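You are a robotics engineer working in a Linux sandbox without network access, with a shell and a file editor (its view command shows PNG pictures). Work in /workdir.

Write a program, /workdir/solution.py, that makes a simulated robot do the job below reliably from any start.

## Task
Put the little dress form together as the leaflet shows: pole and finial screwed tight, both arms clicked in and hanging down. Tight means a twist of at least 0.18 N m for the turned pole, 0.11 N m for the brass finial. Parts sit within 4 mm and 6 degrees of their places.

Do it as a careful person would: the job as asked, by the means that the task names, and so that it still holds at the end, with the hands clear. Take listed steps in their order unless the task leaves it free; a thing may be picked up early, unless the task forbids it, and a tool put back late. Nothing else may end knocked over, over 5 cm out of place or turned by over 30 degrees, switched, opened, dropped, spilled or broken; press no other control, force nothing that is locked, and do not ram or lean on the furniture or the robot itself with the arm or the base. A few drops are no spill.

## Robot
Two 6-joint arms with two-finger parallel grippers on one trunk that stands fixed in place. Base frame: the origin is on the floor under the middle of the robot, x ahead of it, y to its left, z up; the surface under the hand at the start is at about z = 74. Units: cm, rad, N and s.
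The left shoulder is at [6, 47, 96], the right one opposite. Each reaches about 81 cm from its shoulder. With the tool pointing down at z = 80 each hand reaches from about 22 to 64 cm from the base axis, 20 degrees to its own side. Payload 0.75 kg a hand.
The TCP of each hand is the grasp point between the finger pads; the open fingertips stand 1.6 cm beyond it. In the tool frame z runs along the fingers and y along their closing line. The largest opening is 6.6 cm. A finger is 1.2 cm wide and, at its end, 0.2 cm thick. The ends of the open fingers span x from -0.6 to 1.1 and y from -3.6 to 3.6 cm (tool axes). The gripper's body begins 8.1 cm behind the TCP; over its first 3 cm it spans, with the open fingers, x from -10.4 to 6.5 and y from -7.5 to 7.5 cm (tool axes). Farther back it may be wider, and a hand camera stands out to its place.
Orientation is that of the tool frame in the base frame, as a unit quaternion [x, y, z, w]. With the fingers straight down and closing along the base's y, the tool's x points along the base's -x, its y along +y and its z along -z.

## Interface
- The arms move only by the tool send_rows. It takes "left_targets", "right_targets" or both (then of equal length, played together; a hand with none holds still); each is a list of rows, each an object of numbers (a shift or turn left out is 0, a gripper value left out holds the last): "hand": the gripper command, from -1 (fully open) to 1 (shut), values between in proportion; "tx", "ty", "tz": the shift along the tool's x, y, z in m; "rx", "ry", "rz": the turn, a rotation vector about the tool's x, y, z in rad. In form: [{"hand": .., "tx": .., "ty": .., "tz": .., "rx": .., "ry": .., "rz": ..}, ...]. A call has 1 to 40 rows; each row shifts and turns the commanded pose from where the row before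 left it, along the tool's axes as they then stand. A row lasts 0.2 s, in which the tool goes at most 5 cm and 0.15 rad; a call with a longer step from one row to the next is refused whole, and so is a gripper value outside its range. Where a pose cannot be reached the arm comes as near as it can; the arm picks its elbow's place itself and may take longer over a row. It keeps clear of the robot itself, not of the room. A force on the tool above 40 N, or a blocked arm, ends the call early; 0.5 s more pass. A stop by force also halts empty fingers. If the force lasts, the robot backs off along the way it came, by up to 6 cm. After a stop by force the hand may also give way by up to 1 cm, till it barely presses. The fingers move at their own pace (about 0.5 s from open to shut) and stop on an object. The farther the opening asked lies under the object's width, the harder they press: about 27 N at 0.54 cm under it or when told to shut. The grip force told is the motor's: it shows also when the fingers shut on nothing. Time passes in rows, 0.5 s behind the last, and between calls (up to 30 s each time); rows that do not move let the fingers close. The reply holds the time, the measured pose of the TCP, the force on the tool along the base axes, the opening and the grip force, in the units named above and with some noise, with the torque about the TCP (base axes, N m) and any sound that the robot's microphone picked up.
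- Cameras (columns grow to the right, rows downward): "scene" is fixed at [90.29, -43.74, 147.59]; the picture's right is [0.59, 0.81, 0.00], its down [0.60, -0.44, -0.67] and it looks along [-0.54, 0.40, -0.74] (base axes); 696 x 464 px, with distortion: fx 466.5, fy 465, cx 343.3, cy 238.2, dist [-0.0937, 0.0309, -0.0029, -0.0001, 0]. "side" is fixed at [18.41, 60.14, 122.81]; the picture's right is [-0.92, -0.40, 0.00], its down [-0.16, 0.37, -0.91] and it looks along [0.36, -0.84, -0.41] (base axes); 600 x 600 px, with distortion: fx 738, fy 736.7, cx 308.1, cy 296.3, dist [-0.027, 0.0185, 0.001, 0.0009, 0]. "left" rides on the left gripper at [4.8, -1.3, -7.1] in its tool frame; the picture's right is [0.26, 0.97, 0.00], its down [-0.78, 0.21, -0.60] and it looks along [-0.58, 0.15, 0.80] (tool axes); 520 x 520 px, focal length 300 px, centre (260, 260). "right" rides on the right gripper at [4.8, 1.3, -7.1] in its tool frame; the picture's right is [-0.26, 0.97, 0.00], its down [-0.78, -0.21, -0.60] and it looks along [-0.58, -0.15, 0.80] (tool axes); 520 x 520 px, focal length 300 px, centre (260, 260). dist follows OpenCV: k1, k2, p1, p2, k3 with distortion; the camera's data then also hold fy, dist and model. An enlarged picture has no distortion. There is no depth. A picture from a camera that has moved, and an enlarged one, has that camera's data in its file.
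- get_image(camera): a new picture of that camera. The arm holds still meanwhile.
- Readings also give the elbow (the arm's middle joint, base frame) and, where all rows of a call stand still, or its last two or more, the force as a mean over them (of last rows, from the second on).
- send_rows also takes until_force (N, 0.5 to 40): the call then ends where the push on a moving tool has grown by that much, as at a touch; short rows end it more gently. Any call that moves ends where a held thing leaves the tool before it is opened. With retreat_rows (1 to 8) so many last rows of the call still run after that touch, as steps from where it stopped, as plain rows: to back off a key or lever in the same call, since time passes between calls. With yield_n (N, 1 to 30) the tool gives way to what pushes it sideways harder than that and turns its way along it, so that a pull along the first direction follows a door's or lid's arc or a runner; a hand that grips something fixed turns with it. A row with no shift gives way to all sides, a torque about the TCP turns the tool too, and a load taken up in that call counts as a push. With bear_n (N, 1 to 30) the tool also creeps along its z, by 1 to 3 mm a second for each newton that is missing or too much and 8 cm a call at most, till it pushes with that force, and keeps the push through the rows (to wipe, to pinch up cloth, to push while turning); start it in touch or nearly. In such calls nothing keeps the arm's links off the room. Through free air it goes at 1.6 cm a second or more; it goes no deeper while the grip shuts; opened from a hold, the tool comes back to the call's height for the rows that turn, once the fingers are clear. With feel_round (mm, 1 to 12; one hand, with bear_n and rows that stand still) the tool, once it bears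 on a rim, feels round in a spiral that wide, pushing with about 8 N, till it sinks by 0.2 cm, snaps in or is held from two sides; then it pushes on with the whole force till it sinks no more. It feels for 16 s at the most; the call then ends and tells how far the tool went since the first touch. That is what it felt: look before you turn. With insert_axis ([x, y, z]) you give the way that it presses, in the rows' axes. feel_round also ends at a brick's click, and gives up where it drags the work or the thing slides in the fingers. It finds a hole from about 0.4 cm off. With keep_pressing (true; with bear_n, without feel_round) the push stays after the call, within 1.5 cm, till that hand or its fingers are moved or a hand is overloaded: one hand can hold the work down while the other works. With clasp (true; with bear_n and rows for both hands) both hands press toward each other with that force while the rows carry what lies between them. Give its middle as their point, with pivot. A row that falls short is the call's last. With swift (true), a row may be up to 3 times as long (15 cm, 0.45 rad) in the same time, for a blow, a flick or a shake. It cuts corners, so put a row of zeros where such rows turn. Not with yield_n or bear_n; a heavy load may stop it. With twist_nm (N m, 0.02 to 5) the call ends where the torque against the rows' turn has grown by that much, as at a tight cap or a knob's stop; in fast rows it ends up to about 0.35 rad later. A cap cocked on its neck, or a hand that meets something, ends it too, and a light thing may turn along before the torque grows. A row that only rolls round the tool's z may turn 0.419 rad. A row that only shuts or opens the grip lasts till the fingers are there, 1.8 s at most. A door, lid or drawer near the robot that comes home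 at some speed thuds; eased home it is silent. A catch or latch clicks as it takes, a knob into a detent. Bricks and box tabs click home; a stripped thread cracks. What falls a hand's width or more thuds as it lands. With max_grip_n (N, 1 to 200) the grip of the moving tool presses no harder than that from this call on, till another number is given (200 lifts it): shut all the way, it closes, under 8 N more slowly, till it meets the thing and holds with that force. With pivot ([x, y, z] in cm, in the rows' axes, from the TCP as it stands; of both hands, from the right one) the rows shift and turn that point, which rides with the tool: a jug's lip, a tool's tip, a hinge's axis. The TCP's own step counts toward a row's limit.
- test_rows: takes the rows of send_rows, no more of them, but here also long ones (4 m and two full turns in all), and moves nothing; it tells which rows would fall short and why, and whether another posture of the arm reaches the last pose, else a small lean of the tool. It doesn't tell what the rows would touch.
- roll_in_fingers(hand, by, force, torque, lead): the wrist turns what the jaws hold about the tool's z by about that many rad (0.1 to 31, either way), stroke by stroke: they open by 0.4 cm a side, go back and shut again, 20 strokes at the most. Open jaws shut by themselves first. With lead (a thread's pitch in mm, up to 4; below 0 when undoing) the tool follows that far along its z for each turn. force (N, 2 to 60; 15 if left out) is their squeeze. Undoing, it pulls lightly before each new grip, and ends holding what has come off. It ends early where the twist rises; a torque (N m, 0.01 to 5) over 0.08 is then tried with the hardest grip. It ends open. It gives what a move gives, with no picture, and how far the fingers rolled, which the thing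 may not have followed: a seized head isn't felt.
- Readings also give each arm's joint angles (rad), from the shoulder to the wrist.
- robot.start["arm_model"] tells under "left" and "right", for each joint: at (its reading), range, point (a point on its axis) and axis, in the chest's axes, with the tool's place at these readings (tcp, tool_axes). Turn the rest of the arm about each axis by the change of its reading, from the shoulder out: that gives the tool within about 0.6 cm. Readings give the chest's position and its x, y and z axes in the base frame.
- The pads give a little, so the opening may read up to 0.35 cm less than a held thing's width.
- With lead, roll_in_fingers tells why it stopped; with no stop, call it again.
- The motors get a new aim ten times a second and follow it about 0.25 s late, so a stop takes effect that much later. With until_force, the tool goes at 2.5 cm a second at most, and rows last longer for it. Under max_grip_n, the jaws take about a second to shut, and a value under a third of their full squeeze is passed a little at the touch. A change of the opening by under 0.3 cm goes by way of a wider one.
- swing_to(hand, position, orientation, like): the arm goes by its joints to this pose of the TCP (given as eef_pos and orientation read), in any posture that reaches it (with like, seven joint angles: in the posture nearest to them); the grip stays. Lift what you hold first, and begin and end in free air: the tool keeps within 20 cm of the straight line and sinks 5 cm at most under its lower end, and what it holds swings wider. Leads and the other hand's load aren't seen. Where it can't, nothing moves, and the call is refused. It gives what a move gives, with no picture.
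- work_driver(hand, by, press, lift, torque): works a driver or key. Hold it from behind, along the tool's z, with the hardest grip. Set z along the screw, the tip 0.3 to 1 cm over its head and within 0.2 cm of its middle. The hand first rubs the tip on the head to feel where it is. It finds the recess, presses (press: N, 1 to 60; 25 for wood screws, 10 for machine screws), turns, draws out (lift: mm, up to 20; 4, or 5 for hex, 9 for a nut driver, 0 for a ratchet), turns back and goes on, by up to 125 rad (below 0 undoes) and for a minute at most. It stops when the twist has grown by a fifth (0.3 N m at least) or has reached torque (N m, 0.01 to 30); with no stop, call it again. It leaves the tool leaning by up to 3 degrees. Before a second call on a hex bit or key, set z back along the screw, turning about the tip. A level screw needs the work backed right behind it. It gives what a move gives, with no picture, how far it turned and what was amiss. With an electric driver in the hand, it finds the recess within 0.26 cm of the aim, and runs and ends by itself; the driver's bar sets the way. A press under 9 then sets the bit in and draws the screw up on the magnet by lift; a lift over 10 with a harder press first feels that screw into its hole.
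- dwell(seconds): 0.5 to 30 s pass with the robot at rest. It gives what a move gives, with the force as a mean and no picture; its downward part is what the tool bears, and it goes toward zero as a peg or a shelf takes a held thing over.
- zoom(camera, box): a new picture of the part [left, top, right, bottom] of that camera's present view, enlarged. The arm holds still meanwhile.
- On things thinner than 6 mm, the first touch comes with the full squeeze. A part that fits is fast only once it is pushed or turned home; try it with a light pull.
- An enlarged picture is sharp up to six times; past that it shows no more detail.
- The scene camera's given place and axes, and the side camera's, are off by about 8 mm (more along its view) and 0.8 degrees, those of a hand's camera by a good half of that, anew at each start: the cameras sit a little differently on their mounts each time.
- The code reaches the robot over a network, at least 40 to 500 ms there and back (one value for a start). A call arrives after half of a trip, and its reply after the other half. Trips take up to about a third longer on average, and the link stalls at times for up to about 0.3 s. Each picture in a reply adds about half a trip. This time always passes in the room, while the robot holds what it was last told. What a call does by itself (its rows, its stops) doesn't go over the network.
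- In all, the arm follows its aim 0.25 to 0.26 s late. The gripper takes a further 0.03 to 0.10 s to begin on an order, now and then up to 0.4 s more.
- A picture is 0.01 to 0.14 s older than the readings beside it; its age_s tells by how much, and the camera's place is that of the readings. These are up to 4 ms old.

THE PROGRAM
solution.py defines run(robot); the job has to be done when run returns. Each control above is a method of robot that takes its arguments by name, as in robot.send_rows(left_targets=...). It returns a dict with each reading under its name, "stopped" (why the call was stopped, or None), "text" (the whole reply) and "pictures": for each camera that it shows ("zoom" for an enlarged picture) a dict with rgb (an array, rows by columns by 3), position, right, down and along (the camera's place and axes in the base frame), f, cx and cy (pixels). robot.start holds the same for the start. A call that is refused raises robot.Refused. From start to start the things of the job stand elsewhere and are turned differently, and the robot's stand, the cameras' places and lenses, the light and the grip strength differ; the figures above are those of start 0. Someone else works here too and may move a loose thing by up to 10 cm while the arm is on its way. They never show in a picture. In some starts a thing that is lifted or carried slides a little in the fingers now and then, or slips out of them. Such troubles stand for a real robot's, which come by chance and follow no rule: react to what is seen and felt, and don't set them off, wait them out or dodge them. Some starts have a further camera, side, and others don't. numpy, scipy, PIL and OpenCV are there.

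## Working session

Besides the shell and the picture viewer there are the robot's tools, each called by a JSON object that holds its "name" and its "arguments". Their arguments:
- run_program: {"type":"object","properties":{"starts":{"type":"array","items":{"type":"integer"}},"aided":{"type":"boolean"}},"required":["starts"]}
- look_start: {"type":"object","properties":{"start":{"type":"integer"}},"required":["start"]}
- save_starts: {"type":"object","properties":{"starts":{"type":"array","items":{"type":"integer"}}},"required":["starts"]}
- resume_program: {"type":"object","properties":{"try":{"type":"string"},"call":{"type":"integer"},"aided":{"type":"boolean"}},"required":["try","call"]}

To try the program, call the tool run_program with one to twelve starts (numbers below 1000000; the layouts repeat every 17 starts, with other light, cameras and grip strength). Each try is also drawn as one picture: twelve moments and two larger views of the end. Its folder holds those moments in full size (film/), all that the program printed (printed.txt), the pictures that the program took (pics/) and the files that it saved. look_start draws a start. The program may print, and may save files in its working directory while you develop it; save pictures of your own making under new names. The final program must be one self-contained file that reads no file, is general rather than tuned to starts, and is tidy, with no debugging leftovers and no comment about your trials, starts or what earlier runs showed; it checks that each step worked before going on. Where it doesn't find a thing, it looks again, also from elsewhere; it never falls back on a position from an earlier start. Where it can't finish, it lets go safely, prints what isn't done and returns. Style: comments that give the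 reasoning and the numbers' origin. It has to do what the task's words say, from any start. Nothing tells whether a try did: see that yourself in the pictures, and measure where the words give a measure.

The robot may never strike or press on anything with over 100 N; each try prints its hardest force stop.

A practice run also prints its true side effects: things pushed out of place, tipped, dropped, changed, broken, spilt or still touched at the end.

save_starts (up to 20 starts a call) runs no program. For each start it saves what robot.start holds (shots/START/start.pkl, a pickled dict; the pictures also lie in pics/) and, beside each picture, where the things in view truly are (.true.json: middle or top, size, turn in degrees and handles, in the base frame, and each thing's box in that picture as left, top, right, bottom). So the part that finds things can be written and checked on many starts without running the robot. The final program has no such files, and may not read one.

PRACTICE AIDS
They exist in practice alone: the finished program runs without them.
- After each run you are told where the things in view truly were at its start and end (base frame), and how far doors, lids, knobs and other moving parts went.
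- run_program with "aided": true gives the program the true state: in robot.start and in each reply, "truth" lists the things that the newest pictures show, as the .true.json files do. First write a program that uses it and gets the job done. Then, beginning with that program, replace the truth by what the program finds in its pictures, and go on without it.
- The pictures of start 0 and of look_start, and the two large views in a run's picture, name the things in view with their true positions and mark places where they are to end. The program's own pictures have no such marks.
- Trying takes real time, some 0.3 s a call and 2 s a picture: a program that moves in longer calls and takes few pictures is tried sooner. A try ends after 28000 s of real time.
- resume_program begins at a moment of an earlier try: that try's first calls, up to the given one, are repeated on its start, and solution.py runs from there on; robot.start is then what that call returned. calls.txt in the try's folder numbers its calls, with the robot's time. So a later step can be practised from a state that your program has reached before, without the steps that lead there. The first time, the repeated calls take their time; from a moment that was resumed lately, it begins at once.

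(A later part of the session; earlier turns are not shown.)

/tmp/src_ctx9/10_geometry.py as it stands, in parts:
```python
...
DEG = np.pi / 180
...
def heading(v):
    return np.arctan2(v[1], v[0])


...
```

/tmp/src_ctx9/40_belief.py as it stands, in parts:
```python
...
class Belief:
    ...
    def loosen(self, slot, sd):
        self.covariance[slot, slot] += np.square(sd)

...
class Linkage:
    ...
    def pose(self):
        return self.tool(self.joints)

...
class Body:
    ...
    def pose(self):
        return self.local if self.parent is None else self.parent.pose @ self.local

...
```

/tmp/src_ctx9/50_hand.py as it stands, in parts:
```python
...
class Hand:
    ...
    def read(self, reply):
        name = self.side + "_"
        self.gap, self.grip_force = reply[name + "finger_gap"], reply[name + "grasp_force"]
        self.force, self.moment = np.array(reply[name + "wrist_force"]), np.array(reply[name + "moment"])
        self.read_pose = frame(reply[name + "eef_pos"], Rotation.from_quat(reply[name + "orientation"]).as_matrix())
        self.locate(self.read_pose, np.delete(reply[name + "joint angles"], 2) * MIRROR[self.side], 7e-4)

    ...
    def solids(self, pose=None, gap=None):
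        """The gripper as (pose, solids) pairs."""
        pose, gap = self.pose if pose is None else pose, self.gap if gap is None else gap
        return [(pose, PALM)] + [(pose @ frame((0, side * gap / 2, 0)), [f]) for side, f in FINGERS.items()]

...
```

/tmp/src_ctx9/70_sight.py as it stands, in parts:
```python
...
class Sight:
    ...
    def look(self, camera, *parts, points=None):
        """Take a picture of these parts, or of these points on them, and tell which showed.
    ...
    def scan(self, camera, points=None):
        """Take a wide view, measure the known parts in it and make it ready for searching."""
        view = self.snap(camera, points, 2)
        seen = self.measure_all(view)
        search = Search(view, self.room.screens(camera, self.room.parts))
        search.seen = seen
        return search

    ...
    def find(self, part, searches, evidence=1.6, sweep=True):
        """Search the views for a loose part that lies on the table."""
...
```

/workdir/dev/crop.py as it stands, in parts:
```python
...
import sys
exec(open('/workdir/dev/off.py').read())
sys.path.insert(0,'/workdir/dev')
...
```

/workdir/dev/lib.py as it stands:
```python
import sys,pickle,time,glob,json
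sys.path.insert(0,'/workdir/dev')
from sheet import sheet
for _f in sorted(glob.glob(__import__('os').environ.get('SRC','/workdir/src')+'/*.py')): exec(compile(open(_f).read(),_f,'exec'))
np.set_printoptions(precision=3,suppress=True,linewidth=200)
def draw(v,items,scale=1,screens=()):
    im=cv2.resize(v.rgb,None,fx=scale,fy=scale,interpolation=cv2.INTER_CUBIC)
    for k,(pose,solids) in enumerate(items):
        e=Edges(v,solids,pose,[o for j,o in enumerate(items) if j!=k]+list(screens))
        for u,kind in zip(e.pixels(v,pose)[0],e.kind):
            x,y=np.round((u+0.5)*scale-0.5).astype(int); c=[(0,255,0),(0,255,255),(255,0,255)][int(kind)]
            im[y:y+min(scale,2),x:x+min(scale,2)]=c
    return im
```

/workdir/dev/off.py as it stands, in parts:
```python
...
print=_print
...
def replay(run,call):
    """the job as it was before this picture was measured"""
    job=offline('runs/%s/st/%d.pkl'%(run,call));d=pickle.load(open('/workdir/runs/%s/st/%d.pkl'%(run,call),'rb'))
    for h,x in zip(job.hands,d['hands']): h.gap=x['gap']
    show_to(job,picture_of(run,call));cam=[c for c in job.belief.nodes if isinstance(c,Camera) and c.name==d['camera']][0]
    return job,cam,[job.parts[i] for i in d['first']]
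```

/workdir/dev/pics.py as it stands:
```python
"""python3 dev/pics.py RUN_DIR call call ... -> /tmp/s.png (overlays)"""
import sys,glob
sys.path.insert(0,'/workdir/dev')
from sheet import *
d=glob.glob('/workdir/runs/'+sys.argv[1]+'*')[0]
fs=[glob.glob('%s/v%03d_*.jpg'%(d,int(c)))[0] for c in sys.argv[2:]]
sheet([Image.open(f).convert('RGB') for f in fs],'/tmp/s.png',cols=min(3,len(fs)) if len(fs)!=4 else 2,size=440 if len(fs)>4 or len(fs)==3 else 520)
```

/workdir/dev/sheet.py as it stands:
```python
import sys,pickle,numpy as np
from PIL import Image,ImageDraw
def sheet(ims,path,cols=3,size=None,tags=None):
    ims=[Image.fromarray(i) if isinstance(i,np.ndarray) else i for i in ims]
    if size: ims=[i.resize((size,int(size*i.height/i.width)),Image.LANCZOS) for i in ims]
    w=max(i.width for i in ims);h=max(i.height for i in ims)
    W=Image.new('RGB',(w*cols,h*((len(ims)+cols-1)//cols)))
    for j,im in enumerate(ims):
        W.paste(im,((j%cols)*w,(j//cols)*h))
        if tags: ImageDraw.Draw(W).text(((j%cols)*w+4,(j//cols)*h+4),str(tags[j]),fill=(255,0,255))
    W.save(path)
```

```bash
cd /workdir; grep -E "v(730|763|796|827|860)_" runs/046_start48/log.txt | cut -c1-150; grep -nE "arm.*est " runs/046_start48/log.txt | head -5 | cut -c1-170; python3 dev/pics.py 046_start48 730 763 796 743 827 860; cat src/20_solids.py
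```

```text
730 v730_right f474 arm 0.60/12/1.0 d[-0.04 -0.26 -0.07]
730 v730_right f474 SPIN 0.2, arm 0.75/2/1.0 d[-0.08 -0.13  0.25]
763 v763_right f479 arm 0.62/14/1.0 d[ 0.06 -0.26 -0.08]
796 v796_right f477 arm 0.62/8/1.0 d[ 0.06 -0.17 -0.02]
796 v796_right f477 SPIN 0.2, arm 0.73/1/1.0 d[-0.01 -0.12  0.22]
827 v827_right f474 arm 0.64/11/1.0 d[ 0.05 -0.21 -0.03]
860 v860_right f470 arm 0.63/8/1.0 d[ 0.04 -0.18 -0.03]
77:40    padded arm est [ 46.91 -13.48  74.86] est-true [-0.29 -0.38 -0.04] tilt est 88.8 true 90 yaw 2.0
78:40    padded arm est [45.98 -4.52 74.9 ] est-true [-0.22 -0.32  0.  ] tilt est 89.2 true 90 yaw 179.0
122:72    padded arm est [37.74 -7.93 74.85] est-true [-0.36 -0.13 -0.05] tilt est 88.7 true 90 yaw 8.0
968:710    padded arm est [32.52 10.53 93.63] est-true [-0.18 -0.17  0.03] tilt est 0.2 true 90 yaw -45.0
# ---------------------------------------------------------------------------------------------
# Solids: what edges they show to a camera and what they hide
# ---------------------------------------------------------------------------------------------
OUTLINE, CREASE, TAPE = 0, 1, 2


def section_terms(phi):
    """Terms of a cross-section's radius. The last is the torso's bust, on the -y side."""
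    off_front = np.abs((phi + 1.5 * np.pi) % (2 * np.pi) - np.pi)
    return np.stack([np.ones_like(phi), np.sin(phi), np.cos(2 * phi), np.sin(3 * phi),
                     np.cos(4 * phi), np.exp(-((off_front - 0.42) / 0.33) ** 2)], -1)


class Lathe:
    """A solid round its z axis. Profile rows run up the outside and down a bore:
    (height, kind of edge there, radius, further terms of an unround section)."""
    CELLS = 50  # per cm, in the table that tells inside from outside

    def __init__(self, colour, profile, pose=np.eye(4)):
        self.colour, self.pose = colour, pose
        rows = np.array([list(row) + [0] * (8 - len(row)) for row in profile], float)
        self.z, self.kind, self.radius = rows[:, 0], rows[:, 1], rows[:, 2:]
        self.round = not self.radius[:, 1:].any()
        self.floor = self.z.min() - 0.1
        corners = np.c_[self.radius[:, 0], self.z - self.floor] * self.CELLS
        table = np.zeros(corners.max(0).astype(int)[::-1] + 8, np.uint8)
        corners[self.radius[:, 0] == 0, 0] = -5
        cv2.fillPoly(table, [np.round(corners * 16).astype(np.int32)], 1, shift=4)
        # Shrunk a little, so that a point on the surface does not hide itself.
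        self.inside = cv2.erode(table, np.ones((5, 5), np.uint8))
        self.middle = UP * (self.z.min() + self.z.max()) / 2
        self.reach = np.hypot(np.abs(self.radius).sum(1), self.z - self.middle[2]).max()
        self.run = np.r_[0, np.cumsum(np.hypot(np.diff(self.z), np.diff(self.radius[:, 0])))]

    def surface(self, k, phi):
        """Point, tangent round the axis and tangent along the profile at row k (fractional)."""
        i = np.clip(k.astype(int), 0, len(self.z) - 2)
        rise, growth = np.diff(self.z)[i], np.diff(self.radius, axis=0)[i]
        terms = self.radius[i] + growth * (k - i)[:, None]
        if self.round:
            r, r_phi, r_k = terms[:, 0], 0 * k, growth[:, 0]
        else:
            basis = section_terms(phi)
            r, r_k = (terms * basis).sum(1), (growth * basis).sum(1)
            r_phi = ((terms * section_terms(phi + 1e-3)).sum(1) - r) / 1e-3
        c, s = np.cos(phi), np.sin(phi)
        return (np.c_[r * c, r * s, self.z[i] + rise * (k - i)],
                np.c_[r_phi * c - r * s, r_phi * s + r * c, 0 * k], np.c_[r_k * c, r_k * s, rise])

    def facing(self, k, phi, eye):
        point, round_axis, along = self.surface(k, phi)
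        return (unit(np.cross(round_axis, along)) * unit(eye - point)).sum(1)

    def edge_spots(self, eye, gap):
        """(k, phi, kind, runs along the profile) of edges seen from eye, about gap apart."""
        last = len(self.z) - 1
        rings = [i for i in range(last) if self.radius[i, 0] > 0]
        counts = [max(8, int(2 * np.pi * self.radius[i, 0] / gap)) for i in rings]
        k = np.repeat(rings, counts).astype(float)
        phi = np.concatenate([(np.arange(n) + i % 2 / 2) * 2 * np.pi / n for i, n in zip(rings, counts)])
        below, above = (self.facing((k + d) % last, phi, eye) for d in (-1e-3, 1e-3))
        kind = np.where(below * above < 0, OUTLINE, self.kind[k.astype(int)])
        shown = (below * above < 0) | ((kind > 0) & (np.minimum(below, above) > 0.25 * (kind == TAPE)))
        # Between the rings the outline lies where the surface turns away from the eye.
        steps = np.interp(np.arange(gap / 2, self.run[-1], gap), self.run, np.arange(last + 1))
        around = np.linspace(0, 2 * np.pi, 37)
        f = self.facing(np.repeat(steps, 37), np.tile(around, len(steps)), eye).reshape(-1, 37)
        i, j = np.nonzero(f[:, :-1] * f[:, 1:] < 0)
        limb = around[j] + around[1] * f[i, j] / (f[i, j] - f[i, j + 1])
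        return (np.r_[k[shown], steps[i]], np.r_[phi[shown], limb], np.r_[kind[shown], 0 * i],
                np.r_[np.zeros(shown.sum(), bool), np.ones(len(i), bool)])

    def edges(self, eye, gap):
        k, phi, kind, lengthwise = self.edge_spots(carry(inverse(self.pose), eye), gap)
        point, round_axis, along = self.surface(k, phi)
        tangent = unit(np.where(lengthwise[:, None], along, round_axis))
        return carry(self.pose, point), tangent @ self.pose[:3, :3].T, kind

    def skin(self, eye, count=60):
        """Points spread over the side that faces the eye."""
        fine = np.linspace(0, len(self.z) - 1, 200)
        area = np.cumsum(np.gradient(np.interp(fine, np.arange(len(self.z)), self.run))
                         * np.interp(fine, np.arange(len(self.z)), self.radius[:, 0]) + 1e-9)
        k = np.interp((np.arange(count) + 0.5) / count * area[-1], area, fine)
        phi = np.arange(count) * 2.39996  # the golden angle spreads them evenly
        front = self.facing(k, phi, carry(inverse(self.pose), eye)) > 0.35
        return carry(self.pose, self.surface(k[front], phi[front])[0])

    def hides(self, points, eye):
        back = inverse(self.pose)
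        points, eye = carry(back, points), carry(back, eye)
        ray = unit(eye - points)
        nearest = ((self.middle - points) * ray).sum(1)
        half = np.sqrt(np.maximum(self.reach ** 2 + nearest ** 2 - ((self.middle - points) ** 2).sum(1), 0))
        start = np.maximum(nearest - half, 0.03)
        end = np.minimum(nearest + half, np.linalg.norm(eye - points, axis=1))
        hit = end > start
        if hit.any():
            t = start[hit, None] + (end - start)[hit, None] * np.linspace(0, 1, 50) ** 1.5
            x, y, z = np.moveaxis(points[hit, None] + ray[hit, None] * t[..., None], -1, 0)
            r = np.hypot(x, y)
            if not self.round:
                terms = np.stack([np.interp(z, self.z[1:-1], c[1:-1]) for c in self.radius.T], -1)
                r *= terms[..., 0] / (terms * section_terms(np.arctan2(y, x))).sum(-1)
            rows, columns = self.inside.shape
            hit[hit] = self.inside[np.clip(np.rint((z - self.floor) * self.CELLS).astype(int), 0, rows - 1),
                                   np.minimum(np.rint(r * self.CELLS).astype(int), columns - 1)].any(1)
        return hit


class Block:
    """A convex solid given by its corners."""

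    def __init__(self, corners):
        self.corners = np.array(corners, float)
        hull = ConvexHull(self.corners)
        self.planes = np.unique(hull.equations.round(4), axis=0)
        ridges = {tuple(sorted(pair)) for face in hull.simplices for pair in itertools.combinations(face, 2)}
        self.shell = np.vstack([np.linspace(a, b, int(np.linalg.norm(a - b) / 2.5) + 2)
                                for a, b in self.corners[np.array(list(ridges))]])
        self.shell = np.unique(self.shell.round(2), axis=0)

    def distance(self, points):
        """A lower bound of the distance from the solid; negative inside."""
        return (points @ self.planes[:, :3].T + self.planes[:, 3]).max(-1)

    def hides(self, points, eye, margin=0.08):
        a = points @ self.planes[:, :3].T + self.planes[:, 3] - margin
        b = self.planes[:, :3] @ eye + self.planes[:, 3] - margin
        crossing = a / np.where(a == b, 1, a - b)
        enter, leave = np.where(a > 0, crossing, 0).max(1), np.where(b > 0, crossing, 1).min(1)
        return (enter < leave) & ~((a > 0) & (b > 0)).any(1)


def box(x, y, z):
    return Block(list(itertools.product(x, y, z)))


def hidden(points, eye, screens):
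    """Which points lie behind one of the screens, each a (pose, solids) pair."""
    out = np.zeros(len(points), bool)
    for pose, solids in screens:
        back = inverse(pose)
        local, local_eye = carry(back, points), carry(back, eye)
        for solid in solids:
            if not out.all():
                out[~out] = solid.hides(local[~out], local_eye)
    return out
```

View /tmp/s.png

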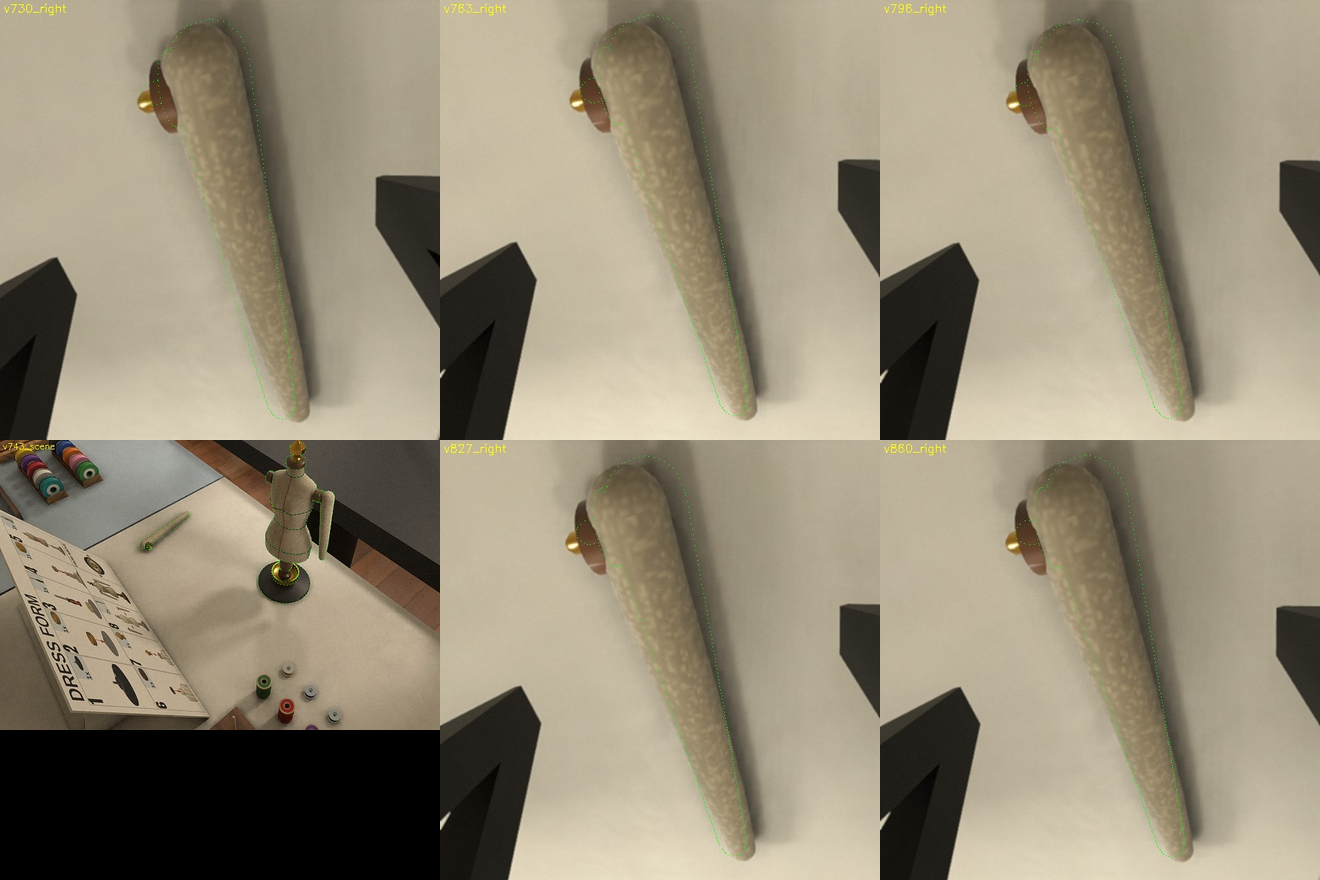

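```bash
cd /workdir; sed -n 1,175p src/60_room.py; grep -n "JOINT_" src/10_geometry.py
```

```text
# ---------------------------------------------------------------------------------------------
# The room: parts, what the arms have to keep clear of, and ways through it
# ---------------------------------------------------------------------------------------------
def skin_points(solids, gap=0.7):
    """Points all over the solids, about gap apart."""
    points = []
    for solid in solids:
        rows = np.arange(len(solid.z))
        for k in np.interp(np.linspace(0, solid.run[-1], int(solid.run[-1] / gap) + 2), solid.run, rows):
            count = max(1, int(2 * np.pi * np.interp(k, rows, solid.radius[:, 0]) / gap + 0.99))
            ring = solid.surface(np.full(count, k), np.arange(count) * 2 * np.pi / count)[0]
            points.append(carry(solid.pose, ring))
    return np.concatenate(points)


def hull_of(points):
    """A coarse convex solid round the points: their extremes in 26 directions."""
    directions = np.array([d for d in itertools.product((-1, 0, 1), repeat=3) if any(d)])
    return Block(points[np.unique((points @ directions.T).argmax(0))])


def to_segments(points, a, b):
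    """Distances (n, k) of k points from n segments."""
    along = b - a
    t = np.clip(((points - a[:, None]) * along[:, None]).sum(2) / (along * along).sum(1)[:, None], 0, 1)
    return np.linalg.norm(points - a[:, None] - t[..., None] * along[:, None], axis=2)


class Part(Body):
    def __init__(self, belief, name, solids, heavy=False):
        super().__init__(belief, None, np.eye(4), np.zeros(6))
        self.name, self.solids, self.heavy, self.known, self.upset = name, solids, heavy, False, False
        self.points = skin_points(solids)
        self.hull = hull_of(self.points)
        self.middle = (self.points.min(0) + self.points.max(0)) / 2
        self.size = np.linalg.norm(self.points - self.middle, axis=1).max()
        self.girth = np.median(np.ptp(self.points, axis=0)) / 2

    @property
    def centre(self):
        return carry(self.pose, self.middle)

    @property
    def corners(self):
        return carry(self.pose, self.hull.corners)

    @property
    def stuffed(self):
        return self.solids[0].colour == "linen"

    def all_round(self, pose, count):
        """The pose set down with its middle over the table's origin, in so many turns."""
        middle = carry(pose @ self.solids[0].pose, self.solids[0].middle)
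        pose = shifted(pose, -np.r_[middle[:2], carry(pose, self.points)[:, 2].min()])
        return [frame(R=about(2, yaw)) @ pose for yaw in np.arange(count) * 2 * np.pi / count]

    def rests(self):
        """The poses in which the part is laid out, about the table's origin, without their twins."""
        if self.solids is ARM:
            # It lies with its peg level; the thick end lifts its axis by 0.022.
            rest = frame(UP * 0.99, about(1, np.pi / 2 - 0.022) @ about(2, np.pi / 2))
            rest = shifted(rest, -carry(rest @ ARM[0].pose, ARM[0].middle) * [1, 1, 0])
            return [frame(R=about(2, yaw)) @ rest for yaw in np.arange(45) * 8 * DEG]
        return [frame(R=about(2, yaw)) for yaw in np.arange(9 if self.stuffed else 1) * 20 * DEG]

    def falls(self):
        """The same for a part that has fallen: a flat one upside down, a long one on its side, the
        torso on its front or back. The top sinks by the angle at which two rims touch the table."""
        ways = {"turned pole": [(4, 90)], "brass finial": [(-12, 90)], "linen torso": [(-1, 90), (5, -90)],
                "pin dish": [(90, 0)], "neck cap": [(90, 0)]}
        return [self.all_round(frame(R=about(1, (90 + sunk) * DEG) @ about(2, spin * DEG)), 1 if sunk == 90 else 45)
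                for sunk, spin in ways.get(self.name, ())]

    def leanings(self):
        """And for one that has come to rest propped on another, by steps of its tilt."""
        flat = self.solids in (DISH, COLLAR, CAP)
        lying = self.falls() + [self.rests()] * (flat or self.solids is ARM)
        tilts = (0.3, 0.7) if flat else (-0.2, 0.2) if self.heavy else (-0.45, -0.2, 0.2, 0.45)
        return [self.all_round(frame(R=about(1, tilt)) @ poses[0], 12 if flat else 45) for poses in lying for tilt in tilts]

    def wrong_way_up(self, pose):
        return pose[2, 0] > np.sin(28 * DEG) if self.solids is ARM else pose[2, 2] < -0.7

    def place(self, pose, propped=False):
        """Take it to lie where a search has found it: on the table, or propped on another part."""
        upright = abs(pose[2, 2]) > 0.9
        sinking, tilting = (0.3, 0.05) if propped else (0.02, 0.015) if self.solids is ARM else \
            (0.02, 0.001) if upright else (0.3, 0.04)
        self.put(None, pose, [0.8, 0.8, sinking, tilting, tilting, 0.06])
        self.known = True

    def lose(self):
        self.put(None, self.pose, np.zeros(6))
        self.known, self.upset = False, True

    def spun(self, pose, angle):
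        """The pose after a turn about the part's length."""
        return pose @ self.solids[0].pose @ frame(R=about(2, angle)) @ inverse(self.solids[0].pose)

    def twins(self, pose):
        """Poses that look much like this one: a stuffed part after half a turn about its length.
        Once it has been handled or lost, a padded arm may lie on any side that keeps its peg off
        the table, and a flat part upside down."""
        if self.solids is ARM and self.upset:
            return [twin for twin in (self.spun(pose, k * np.pi / 3) for k in range(6)) if twin[2, 0] > -0.4]
        if self.solids in (DISH, CAP) and self.upset:
            return [pose, pose @ frame(2 * self.middle, about(0, np.pi))]
        return [pose, self.spun(pose, np.pi)] if self.stuffed else [pose]

    def lay_against(self, normal):
        """A padded arm lies and is gripped as if it had six sides, with an edge in line with its
        peg. Turn it so that the nearest side lies against the face that has this normal."""
        if self.solids is ARM:
            self.local = self.spun(self.local, heading(normal @ self.pose[:3, :3]) % (np.pi / 3) - np.pi / 6)

    def loosen_spin(self, sd):
        twist = twist_between(self.local, self.spun(self.local, 0.01)) * 100 * sd * self.stuffed
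        self.belief.covariance[np.ix_(self.slot, self.slot)] += np.outer(twist, twist)

    def tipped(self, tools, ends):
        """Whether these tool poses tip a heavy part so far that it would swivel in the fingers."""
        up = ends[0, 2, :3]
        limit = max(12 * DEG, angle_between(up, ends[1, 2, :3]) + 12 * DEG)
        return self.heavy and (tools[:, 2, :3] @ up).min() < np.cos(limit)

    def tipped_between(self, hand, start, end):
        tools = hand.linkage.tool(np.linspace(start, end, 7))
        return bool(self.tipped(tools, tools[[0, -1]]))

    def unsettle(self):
        """Allow for all the ways in which it can have moved: between the pads, on the table, or
        within the play of the stud that it sits on, and with all that is under it."""
        if isinstance(self.parent, Linkage):
            self.belief.loosen(self.slot, [0.7, 0.03, 0.7, 0.01, 0.2, 0.02])
        elif self.parent is None:
            self.belief.loosen(self.slot, [0.4, 0.4, 0, 0, 0, 0.08])
        else:
            self.belief.loosen(self.slot, [0.03, 0.03, 0.1, 0.1 if self.solids is ARM else 0.008, 0.008, 0.06])
            self.parent.unsettle()
        if self.solids is not ARM or not isinstance(self.parent, Part):
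            self.loosen_spin(0.25)

    @property
    def root(self):
        return self.parent.root if isinstance(self.parent, Part) else self

    def rides_on(self, other):
        node = self
        while isinstance(node, Body) and node is not other:
            node = node.parent
        return node is other


class Room:
    """Knows where things are, and plans the arms' ways between them."""
    LINK = 3.8  # radius of the arms' links
    CELL = 0.5  # of the table's map

    def __init__(self, hands, parts):
        self.hands, self.parts = hands, parts
        self.cells = grid(*BENCH, self.CELL)
        self.bare, self.clutter = np.zeros(len(self.cells), bool), np.zeros((0, 3))
        self.reaches = np.array([[52.0, 0]])  # (x, y) as far out as the table is known to be open

    @property
    def floor(self):
        """Travel stays above the cotton reels, and above the tall parts' height while one is not found."""
        return TABLE_Z + (3 if all(p.root.known for p in self.parts if p.solids in (POLE, TORSO)) else 22)

    def leaflet_x(self, y):
        """The leaflet stands behind all parts, askew by a few degrees at the most."""
        return (self.reaches[:, 0] - 0.15 * np.abs(np.asarray(y)[..., None] - self.reaches[:, 1])).max(-1)

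    def as_image(self, cells):
        return cells.reshape(-1, int(np.ptp(BENCH[:, 1]) / self.CELL)).astype(np.uint8)
90:JOINT_LOW = np.array([-3.054, -1.815, 0.035, -3.054, -1.832, -3.054])
91:JOINT_HIGH = np.array([3.054, 1.221, 3.106, 3.054, 2.199, 3.054])
```

```bash
cd /workdir; sed -n '/^class Edges/,$p' src/30_picture.py; cat src/35_search.py
```

```text
class Edges:
    """The edges that a shape at `pose` would show in a view; without screens, also beyond its rim."""

    def __init__(self, view, solids, pose, screens, spacing=5):
        distance = np.linalg.norm(pose[:3, 3] - view.eye)
        self.px_per_cm = view.focal / distance
        eye = carry(inverse(pose), view.eye)
        gap = max(spacing / self.px_per_cm, 0.08)
        found = [solid.edges(eye, gap) for solid in solids]
        points, tangent, kind = map(np.concatenate, zip(*found))
        stuffed = np.repeat([solid.colour == "linen" for solid in solids], [len(f[0]) for f in found])
        own = ~hidden(points, eye, [(np.eye(4), solids)])
        seen = own.copy()
        if screens is not None:
            seen[own] = view.shows(carry(pose, points[own]), screens)
        self.share = seen.sum() / max(own.sum(), 1)
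        self.points, self.tangent, self.kind = points[seen], tangent[seen], kind[seen]
        # The shapes are good to about 0.12 mm, stuffed ones to 0.4 mm. Such an error runs on
        # along an edge for 1 and 2.5 cm, so the points there share it.
        self.blur = np.where(stuffed[seen], 0.04, 0.012) * view.focal / np.linalg.norm(self.points - eye, axis=1)
        self.shared_variance = self.blur ** 2 * np.maximum(np.where(stuffed[seen], 2.5, 1) / gap, 1)

    def pixels(self, view, pose):
        pixel = view.project(carry(pose, self.points))
        tangent = unit(view.project(carry(pose, self.points + 0.01 * self.tangent)) - pixel)
        return pixel, tangent[:, ::-1] * [1, -1]

    def peaks(self, view, pose, reach):
        """Pixels, normals, and for each the offsets and weights of the edges found nearby."""
        pixel, normal = self.pixels(view, pose)
        steps, s = view.edge_strength(pixel, normal, self.kind, reach, max(2.0, 0.12 * self.px_per_cm))
        a, b, c = s[:, :-2], s[:, 1:-1], s[:, 2:]
        peak = (b > a) & (b >= c)
        offset = steps[1:-1] + peak * 0.25 * (a - c) / np.minimum(a - 2 * b + c, -1e-6)
        # Clear of the grain counts most; among clear edges the stronger one is preferred.
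        weight = peak * b ** 4 / (b ** 4 + (2.2 * view.grain) ** 4) * (0.5 + 0.5 * b / (b + 0.5))
        return pixel, normal, offset, weight


def direction_of(normal):
    return np.rint(np.arctan2(normal[:, 1], normal[:, 0]) / np.pi * 8).astype(int) % 8


def nearest_edge(offset, weight, now, width):
    """Soft choice among the edges near each point: their mean offset and the trust in it."""
    pull = weight * np.exp(-0.5 * ((offset - now[:, None]) / width[:, None]) ** 2)
    total = pull.sum(1)
    return (pull * offset).sum(1) / (total + 1e-9), total / (total + 0.15)


def best_shift(view, pixel, normal, kind, spread):
    """The shift in the picture, within the 2x2 covariance `spread`, that lays most edges."""
    reach = min(3.2 * np.sqrt(np.linalg.eigvalsh(spread)[-1]), 200)
    scale = min(1.0, 30 / reach)
    n = int(reach * scale) + 1
    low, high = np.floor(pixel.min(0) - reach - 4).astype(int), np.ceil(pixel.max(0) + reach + 4).astype(int)
    low, high = np.maximum(low, 0), np.minimum(high, view.size)
    direction = direction_of(normal)
    cells = np.rint((pixel - low + 0.5) * scale - 0.5).astype(int) + 2
    votes = np.zeros((2 * n + 1, 2 * n + 1))
    for d, support in enumerate(view.edge_maps(scale, np.s_[low[1]:high[1], low[0]:high[0]])):
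        support = np.pad(support, n + 2)
        for x, y in cells[direction == d]:
            votes += support[y:y + 2 * n + 1, x:x + 2 * n + 1]
    shifts = np.stack(np.meshgrid(np.arange(-n, n + 1), np.arange(-n, n + 1)), -1) / scale
    unlikely = ((shifts @ np.linalg.inv(spread + np.eye(2))) * shifts).sum(-1)
    return shifts.reshape(-1, 2)[np.argmax(votes / len(kind) - 0.006 * unlikely)], 1 / scale


class Fit:
    """A shape fitted to a view, starting from a guess whose twist has covariance `prior`."""
    PIXEL_SD = 1.0  # neighbouring edge points share their errors, so each counts for little

    def __init__(self, view, solids, guess, prior, screens):
        self.pose, self.support, self.share, self.count = guess, 0.0, 0.0, 0
        edges = Edges(view, solids, guess, screens)
        self.share = edges.share
        if len(edges.points) < 10:
            return
        stiffness = np.linalg.inv(prior + 1e-10 * np.eye(6))
        rates = view.pixel_rates(carry(guess, edges.points), guess[:3, 3])
        mean = rates.mean(0)
        spread = mean @ prior @ mean.T
        width = np.sqrt(np.einsum("nij,jk,nik->", rates, prior, rates) / len(rates))
        if width > 3:
            shift, cell = best_shift(view, *edges.pixels(view, guess), edges.kind, spread)
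            gain = prior @ mean.T @ np.linalg.inv(spread + 0.25 * np.eye(2))
            self.pose = nudged(guess, gain @ shift)
            left = prior - gain @ mean @ prior
            width = max(1.5 * cell, np.sqrt(np.einsum("nij,jk,nik->", rates, left, rates) / len(rates)))
        widths = np.geomspace(np.clip(width, 1.5, 9), 0.8, 4 if width < 3 else 7)
        for step, width in enumerate(widths):
            if step in (0, 3) and np.abs(self.pose - guess).max() > 0.03:
                edges = Edges(view, solids, self.pose, screens)
                if len(edges.points) < 10:
                    return
            wide = np.hypot(width, edges.blur)
            pixel, normal, offset, weight = edges.peaks(view, self.pose, np.ceil(2.5 * wide.max() + 1))
            rates = view.pixel_rates(carry(self.pose, edges.points), self.pose[:3, 3])
            J = np.einsum("ni,nij->nj", normal, rates)
            so_far, move = twist_between(guess, self.pose), np.zeros(6)
            for _ in range(3):
                target, trust = nearest_edge(offset, weight, J @ move, wide)
                weighted = J.T * trust / (max(width, self.PIXEL_SD) ** 2 + edges.shared_variance)
                self.information = weighted @ J
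                self.evidence = weighted @ (target + J @ so_far)
                move = np.linalg.solve(self.information + stiffness, self.evidence) - so_far
            self.pose = nudged(self.pose, move)
        self.twist = so_far + move
        self.surprise = self.twist @ stiffness @ self.twist
        self.edges, self.share, self.count = edges, edges.share, len(trust)
        self.support = float(nearest_edge(offset, weight, J @ move, np.hypot(0.85, edges.blur))[1].mean() / 0.85)
# ---------------------------------------------------------------------------------------------
# Searching a picture for a part that may lie anywhere on the table
# ---------------------------------------------------------------------------------------------
BENCH = np.array([[20.0, -45.0], [74.0, 45.0]])  # corners of the area that either hand reaches
# Log ratios to the table's colour (brightness, red to blue, red to green), and their scatter.
COLOURS = {"brass": ((-0.85, 1.05, 0.24), (0.6, 0.45, 0.1)), "iron": ((-1.15, -0.03, 0), (0.35, 0.09, 0.06)),
           "wood": ((-1.05, 0.42, 0.24), (0.45, 0.22, 0.12)), "linen": ((-0.3, 0.16, 0.05), (0.5, 0.09, 0.05))}


def grid(low, high, step):
    """Points on the table between two corners, as rows of an array."""
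    x, y = np.meshgrid(np.arange(low[0], high[0], step), np.arange(low[1], high[1], step), indexing="ij")
    return np.c_[x.ravel(), y.ravel(), np.full(x.size, TABLE_Z)]


def pick(image, pixel, *layer):
    """The image's values at these pixels; those of its rim for pixels outside."""
    x, y = np.moveaxis(np.rint(pixel).astype(int), -1, 0)
    return image[(np.clip(y, 0, image.shape[0] - 1), np.clip(x, 0, image.shape[1] - 1), *layer)]


@functools.lru_cache(2)
def outline_maps(view):
    """Print and wood grain have edges of all directions, which count for nothing."""
    support = np.dstack(list(view.edge_maps()))
    return support - 0.6 * np.sort(support, 2)[..., 2:3]


class Search:
    def __init__(self, view, screens):
        self.view, self.screens = view, [(inverse(view.pose) @ pose, solids) for pose, solids in screens]
        table, tone = grid(BENCH[0] + 10, BENCH[1] - 15, 1), view.tone()
        table = table[view.shows(table)]
        colours = pick(tone, view.project(table)) if len(table) > 50 else tone[::8, ::8].reshape(-1, 3)
        # The table is the brighter half of what shows there.
        light = colours.sum(1)
        red, green, blue = np.moveaxis(2 * np.log(tone / np.median(colours[light >= np.median(light)], 0)), -1, 0)
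        shade = np.dstack([(red + green + blue) / 3, red - blue, red - green])
        self.likeness = {name: np.rint(255 * np.exp(-0.5 * (((shade - mean) / sd) ** 2).sum(2))).astype(np.uint8)
                         for name, (mean, sd) in COLOURS.items()}
        gradient = np.sqrt(sum((g ** 2).sum(2) for g in view.slopes()))
        plain = (shade[..., 0] > -0.6) & (np.abs(shade[..., 1] - 0.03) < 0.14) & (gradient < 0.25 + 3 * view.grain)
        self.plain = cv2.erode(cv2.medianBlur(plain.astype(np.uint8), 3), np.ones((5, 5), np.uint8)) > 0

    def refresh(self):
        """Set the view's pose by what has been learnt about its camera since."""
        view, camera = self.view, self.view.camera
        view.pose = camera.pose if view.joints is None else camera.parent.tool(view.joints) @ camera.local

    def robot_screens(self):
        return [(self.view.pose @ pose, solids) for pose, solids in self.screens]

    def colour_match(self, solids, pose, screens):
        """How well the faces that the part turns to the camera have their colours. Small pieces of
        another colour count for more than their area, for they tell which way round it lies."""
        eye, total, weight = carry(inverse(pose), self.view.eye), 0.0, 1e-9
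        for solid in solids:
            if solid.colour in COLOURS:
                points = solid.skin(eye, 60 if solid is solids[0] else 30)
                points = carry(pose, points[~hidden(points, eye, [(np.eye(4), solids)])])
                scores = pick(self.likeness[solid.colour], self.view.project(points[self.view.shows(points, screens)]))
                total, weight = total + scores.sum(dtype=float) / 255, weight + len(scores)
        return total / weight

    def guesses(self, solids, rests, taken):
        """The best poses, by edges and colour, among the poses of rest shifted all over the table,
        leaving out where the `taken` convex things show. An outline serves for a tile of 18 cm."""
        view, found, body = self.view, [], solids[0]
        likeness = self.likeness[body.colour] / np.float32(255)
        for corners in taken:
            if ((corners - view.eye) @ view.pose[:3, 2]).min() > 1:
                cv2.fillConvexPoly(likeness, cv2.convexHull(np.rint(view.project(corners)).astype(np.int32)), 0)
        promising = cv2.blur(likeness, (7, 7)) > 0.25 + 0.1 * (body.colour == "linen")
        for corner in grid(*BENCH, 18):
            step = np.clip(2 * np.linalg.norm(corner + [9, 9, 0] - view.eye) / view.focal, 0.2, 0.4)
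            spots = grid(corner, corner + 18, max(step, 0.05 * body.reach))
            core = spots + carry(rests[0] @ body.pose, body.middle)
            spots = spots[view.shows(core) & pick(promising, view.project(core))]
            for rest in rests if len(spots) else ():
                pose, shifts = shifted(rest, spots.mean(0)), (spots - spots.mean(0))[:, None]
                skin = carry(pose, body.skin(carry(inverse(pose), view.eye), 40))
                tint = pick(likeness, view.project(skin + shifts)).mean(1) if len(skin) else np.zeros(1)
                if tint.max() < 0.35:
                    continue
                shifts, tint = shifts[tint >= 0.35], tint[tint >= 0.35]
                edges = Edges(view, solids[:1], pose, None, 7)
                directions = direction_of(edges.pixels(view, pose)[1])
                lines = pick(outline_maps(view), view.project(carry(pose, edges.points) + shifts), directions)
                score = lines[:, edges.kind != TAPE].mean(1, np.float32) + 0.4 * tint
                for _ in range(3):
                    best = score.argmax()
                    found.append((score[best], shifted(pose, shifts[best, 0])))
                    score[np.linalg.norm(shifts - shifts[best], axis=2)[:, 0] < 1.5] = 0
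        return distinct(found, 5)


def distinct(scored, count, apart=1.5):
    """The best few of these (score, pose) pairs that lie so many cm apart; 15 degrees count as one."""
    kept = []
    for _, pose in sorted(scored, key=lambda pair: -pair[0]):
        if len(kept) < count and all(np.abs(twist_between(pose, other) * [1, 1, 1, 4, 4, 4]).max() > apart
                                     for other in kept):
            kept.append(pose)
    return kept
```

```bash
cd /workdir; cat > /tmp/t17.py <<'E'
exec(open('/workdir/dev/off.py').read())
for call in (730,763):
  for sd in ([0]*6,[.1,.1,0,0,0,.03],[.2,.2,0,0,0,.05],[.4,.4,0,0,0,.08]):
    job,cam,first=replay('046_start48',call);p=first[0]
    ax=(p.pose@p.solids[0].pose)[:3,2]
    if not any(sd): print('before',p.centre,heading(ax)/DEG,p.pose[2,:3],np.sqrt(np.diag(job.belief.covariance)[p.slot]))
    job.belief.loosen(p.slot,sd)
    r=job.sight.look(cam,p);ax=(p.pose@p.solids[0].pose)[:3,2]
    print(sd,r,p.centre,heading(ax)/DEG,p.pose[2,:3])
  job,cam,first=replay('046_start48',call);p=first[0]
  s=job.sight.scan(cam);t=time.time();r=job.sight.find(p,[s],.7);print('find',r,time.time()-t,p.centre,heading((p.pose@p.solids[0].pose)[:3,2])/DEG,p.pose[2,:3],job.sight.look(cam,p))
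E
python3 /tmp/t17.py 2>&1 | cut -c1-200
for r in runs/04[456]_*; do awk '/>> take /{p=$5; w=1; next} w&&/ v[0-9]+_(left|right)/{ n=split($0,a,", "); best=""; for(i=1;i<=n;i++){ if(match(a[i],p" [0-9.]+/[0-9]+/[0-9.]+")) {s=substr(a[i],RSTART,RLENGTH); if(best==""||s>best)best=s}}; print best; w=0}' $r/log.txt; done | sort | awk '{split($2,a,"/"); if(a[1]<0.82) printf "%s %s; ", $1,$2; n++} END{print n}'
```

```text
before [ 47.015 -13.512  74.851] 6.654758216925936 [0.013 1.    0.021] [0.15  0.154 0.047 0.04  0.005 0.004]
v730_right f474 arm 0.60/12/1.0 d[-0.05 -0.26 -0.06]
v730_right f474 SPIN 0.2, arm 0.75/2/1.0 d[-0.07 -0.13  0.25]
[0, 0, 0, 0, 0, 0] [True] [ 47.002 -13.907  75.109] 9.195749849160576 [ 0.389  0.921 -0.003]
v730_right f474 arm 0.71/8/1.0 d[-0.16 -0.31 -0.02]
[0.1, 0.1, 0, 0, 0, 0.03] [True] [ 46.95  -13.847  74.865] 8.073933339498668 [0.038 0.999 0.02 ]
v730_right f474 arm 0.69/3/1.0 d[ 0.06 -0.24 -0.02]
[0.2, 0.2, 0, 0, 0, 0.05] [True] [ 47.107 -13.907  74.829] 8.455826245248073 [-0.025  0.999  0.023]
v730_right f474 arm 0.69/1/1.0 d[ 0.05 -0.21  0.04]
[0.4, 0.4, 0, 0, 0, 0.08] [None] [ 47.015 -13.512  74.851] 6.654758216925936 [0.013 1.    0.021]
v730_right f474 arm 0.60/12/1.0 d[-0.05 -0.26 -0.06]
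>> find padded arm   True cpu 1.0
v730_right f474 arm 0.91/2/1.0
find True 0.9766747951507568 [ 46.953 -13.742  74.851] 10.765502341673054 [0.013 1.    0.021] [True]
before [ 47.009 -13.512  74.846] 6.647848255642077 [0.002 1.    0.022] [0.15  0.154 0.052 0.045 0.006 0.004]
v763_right f479 arm 0.62/14/1.0 d[ 0.06 -0.26 -0.08]
[0, 0, 0, 0, 0, 0] [True] [ 47.007 -13.526  74.87 ] 6.670027107281355 [0.044 0.999 0.019]
v763_right f479 arm 0.69/10/1.0 d[-0.16 -0.31 -0.01]
[0.1, 0.1, 0, 0, 0, 0.03] [True] [ 46.952 -13.866  74.877] 8.250650874096685 [0.054 0.998 0.019]
v763_right f479 arm 0.68/2/1.0 d[ 0.09 -0.26  0.02]
[0.2, 0.2, 0, 0, 0, 0.05] [True] [ 47.128 -13.938  74.847] 8.53876416466634 [0.001 1.    0.022]
v763_right f479 arm 0.71/2/1.0 d[ 0.06 -0.14 -0.04]
[0.4, 0.4, 0, 0, 0, 0.08] [None] [ 47.009 -13.512  74.846] 6.647848255642077 [0.002 1.    0.022]
v763_right f479 arm 0.62/14/1.0 d[ 0.06 -0.26 -0.08]
>> find padded arm   True cpu 1.2
v763_right f479 arm 0.73/0/0.8
find True 1.1685221195220947 [ 48.857 -14.655  74.853] 11.480056495592692 [ 0.003 -1.     0.022] [None]
 ; arm 0.60/12/1.0; arm 0.62/14/1.0; arm 0.62/8/1.0; arm 0.63/8/1.0; arm 0.64/11/1.0; arm 0.71/2/1.0; arm 0.80/2/0.9; cap 0.00/0/1.0; dish 0.02/1/1.0; dish 0.05/2/1.0; dish 0.12/1/1.0; dish 0.50/19/0.9; dish 0.50/22/0.9; dish 0.50/25/0.9; dish 0.52/16/0.9; finial 0.66/4/1.0; finial 0.68/2/1.0; finial 0.71/1/1.0; finial 0.71/3/1.0; finial 0.72/0/1.0; finial 0.72/0/1.0; finial 0.73/1/1.0; finial 0.74/1/1.0; finial 0.74/3/1.0; finial 0.76/0/1.0; finial 0.76/2/1.0; finial 0.77/2/1.0; finial 0.77/3/1.0; finial 0.78/1/1.0; finial 0.78/2/1.0; finial 0.78/8/1.0; finial 0.79/4/1.0; finial 0.79/6/1.0; finial 0.80/0/1.0; finial 0.80/3/1.0; finial 0.81/1/1.0; finial 0.81/2/1.0; finial 0.81/6/1.0; pole 0.81/7/1.0; 322
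```

```bash
cd /workdir; n=$(grep "DROP pin" runs/046_start47/log.txt | cut -d' ' -f1); dev/lg 046_start47 $n $((n+48)) 260 | grep -vE " feed | grip| relax| follow" | sed -E 's/(pole|collar|torso|cap|finial|arm) [0-9./]+( d\[[^]]*\])?,? ?//g' | cut -c1-150; python3 dev/pics.py 046_start47 $(grep PRINT runs/046_start47/log.txt | sed -n 2,4p | cut -d' ' -f1)
```

```text
145 DROP pin dish row 11 of 19
146 PRINT Step 2, the pin dish: the left arm was stopped: the held thing left the tool (test). ['f', 'put_on', 'mount', 'bring', 'go', 'travel', 'foll
146 >> recover
146 >> free_hand left
150 >> free_hand right
153 >> look_round
155 v155_scene f750 foot 0.84/0/1.0, 
156 v156_side f743 foot 0.86/0/1.0, 
157 >> aim left      True cpu 0.1
158 v158_left f300 foot 0.87/0/1.0, 
158 >> find pin dish  True cpu 1.7
159 >> aim left      True cpu 0.1
160 v160_left f300 foot 0.95/0/0.7, dish 0.73/2/0.9 d[0.09 0.04 0.05]
160 >> find pin dish   True cpu 0.2
160 == STEP 2 2, the pin dish t 378.3 real 475 cpu 50
161 v161_scene f750 foot 0.91/0/0.9, dish 0.73/1/0.9, 
162 v162_side f743 foot 0.95/0/0.9, dish 0.70/1/0.9, 
162 >> arrange pin dish  left cost 0.8 pitch 0 -> [32. 12. 76.] cpu 1.6
162 >> take pin dish left cost 0.8 pitch 0 -> [32. 12. 76.]
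164 v164_left f988 dish 0.52/16/0.9 d[-0.21  0.11  0.21], foot 0.95/0/0.0
164 v164_left f988 foot 0.95/0/0.0, dish 0.51/11/0.9 d[-0.24  0.1   0.23]
164 PRINT Step 2, the pin dish: the pin dish is not where it was. ['work', 'f', 'put_on', 'mount', 'take', 'close_on']
164 >> recover
164 >> free_hand left
167 >> free_hand right
170 >> look_round
172 v172_scene f750 foot 0.91/0/0.9, dish 0.72/0/0.9, 
173 v173_side f743 foot 0.96/0/0.9, dish 0.70/0/0.9, 
174 >> aim left      True cpu 0.1
175 v175_left f300 foot 0.95/0/0.9, dish 0.91/0/0.9, 
175 == STEP 2 2, the pin dish t 408.1 real 509 cpu 54
176 v176_scene f750 foot 0.91/0/0.9, dish 0.72/1/0.9, 
177 v177_side f743 foot 0.95/0/0.9, dish 0.71/0/0.9, 
177 >> arrange pin dish  left cost 0.8 pitch 0 -> [32. 12. 76.] cpu 1.7
177 >> take pin dish left cost 0.8 pitch 0 -> [32. 12. 76.]
179 v179_left f981 dish 0.50/19/0.9 d[-0.23  0.12  0.22], foot 0.92/0/0.0
179 v179_left f981 foot 0.92/0/0.0, dish 0.53/5/0.9 d[-0.25  0.19  0.15]
179 PRINT Step 2, the pin dish: the pin dish is not where it was. ['work', 'f', 'put_on', 'mount', 'take', 'close_on']
179 >> recover
179 >> free_hand left
182 >> free_hand right
185 >> look_round
187 v187_scene f750 foot 0.91/0/0.9, dish 0.72/0/0.9, 
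188 v188_side f743 foot 0.95/0/0.9, dish 0.70/0/0.9, 
189 >> aim left      True cpu 0.1
190 v190_left f300 foot 0.96/0/0.9, dish 0.90/0/0.9, 
190 == STEP 2 2, the pin dish t 437.2 real 542 cpu 58
191 v191_scene f750 foot 0.91/0/0.9, dish 0.72/1/0.9, 
192 v192_side f743 foot 0.96/0/0.9, dish 0.70/0/0.9, 
192 >> arrange pin dish  left cost 0.8 pitch 0 -> [32. 12. 76.] cpu 1.7
192 >> take pin dish left cost 0.8 pitch 0 -> [32. 12. 76.]
```

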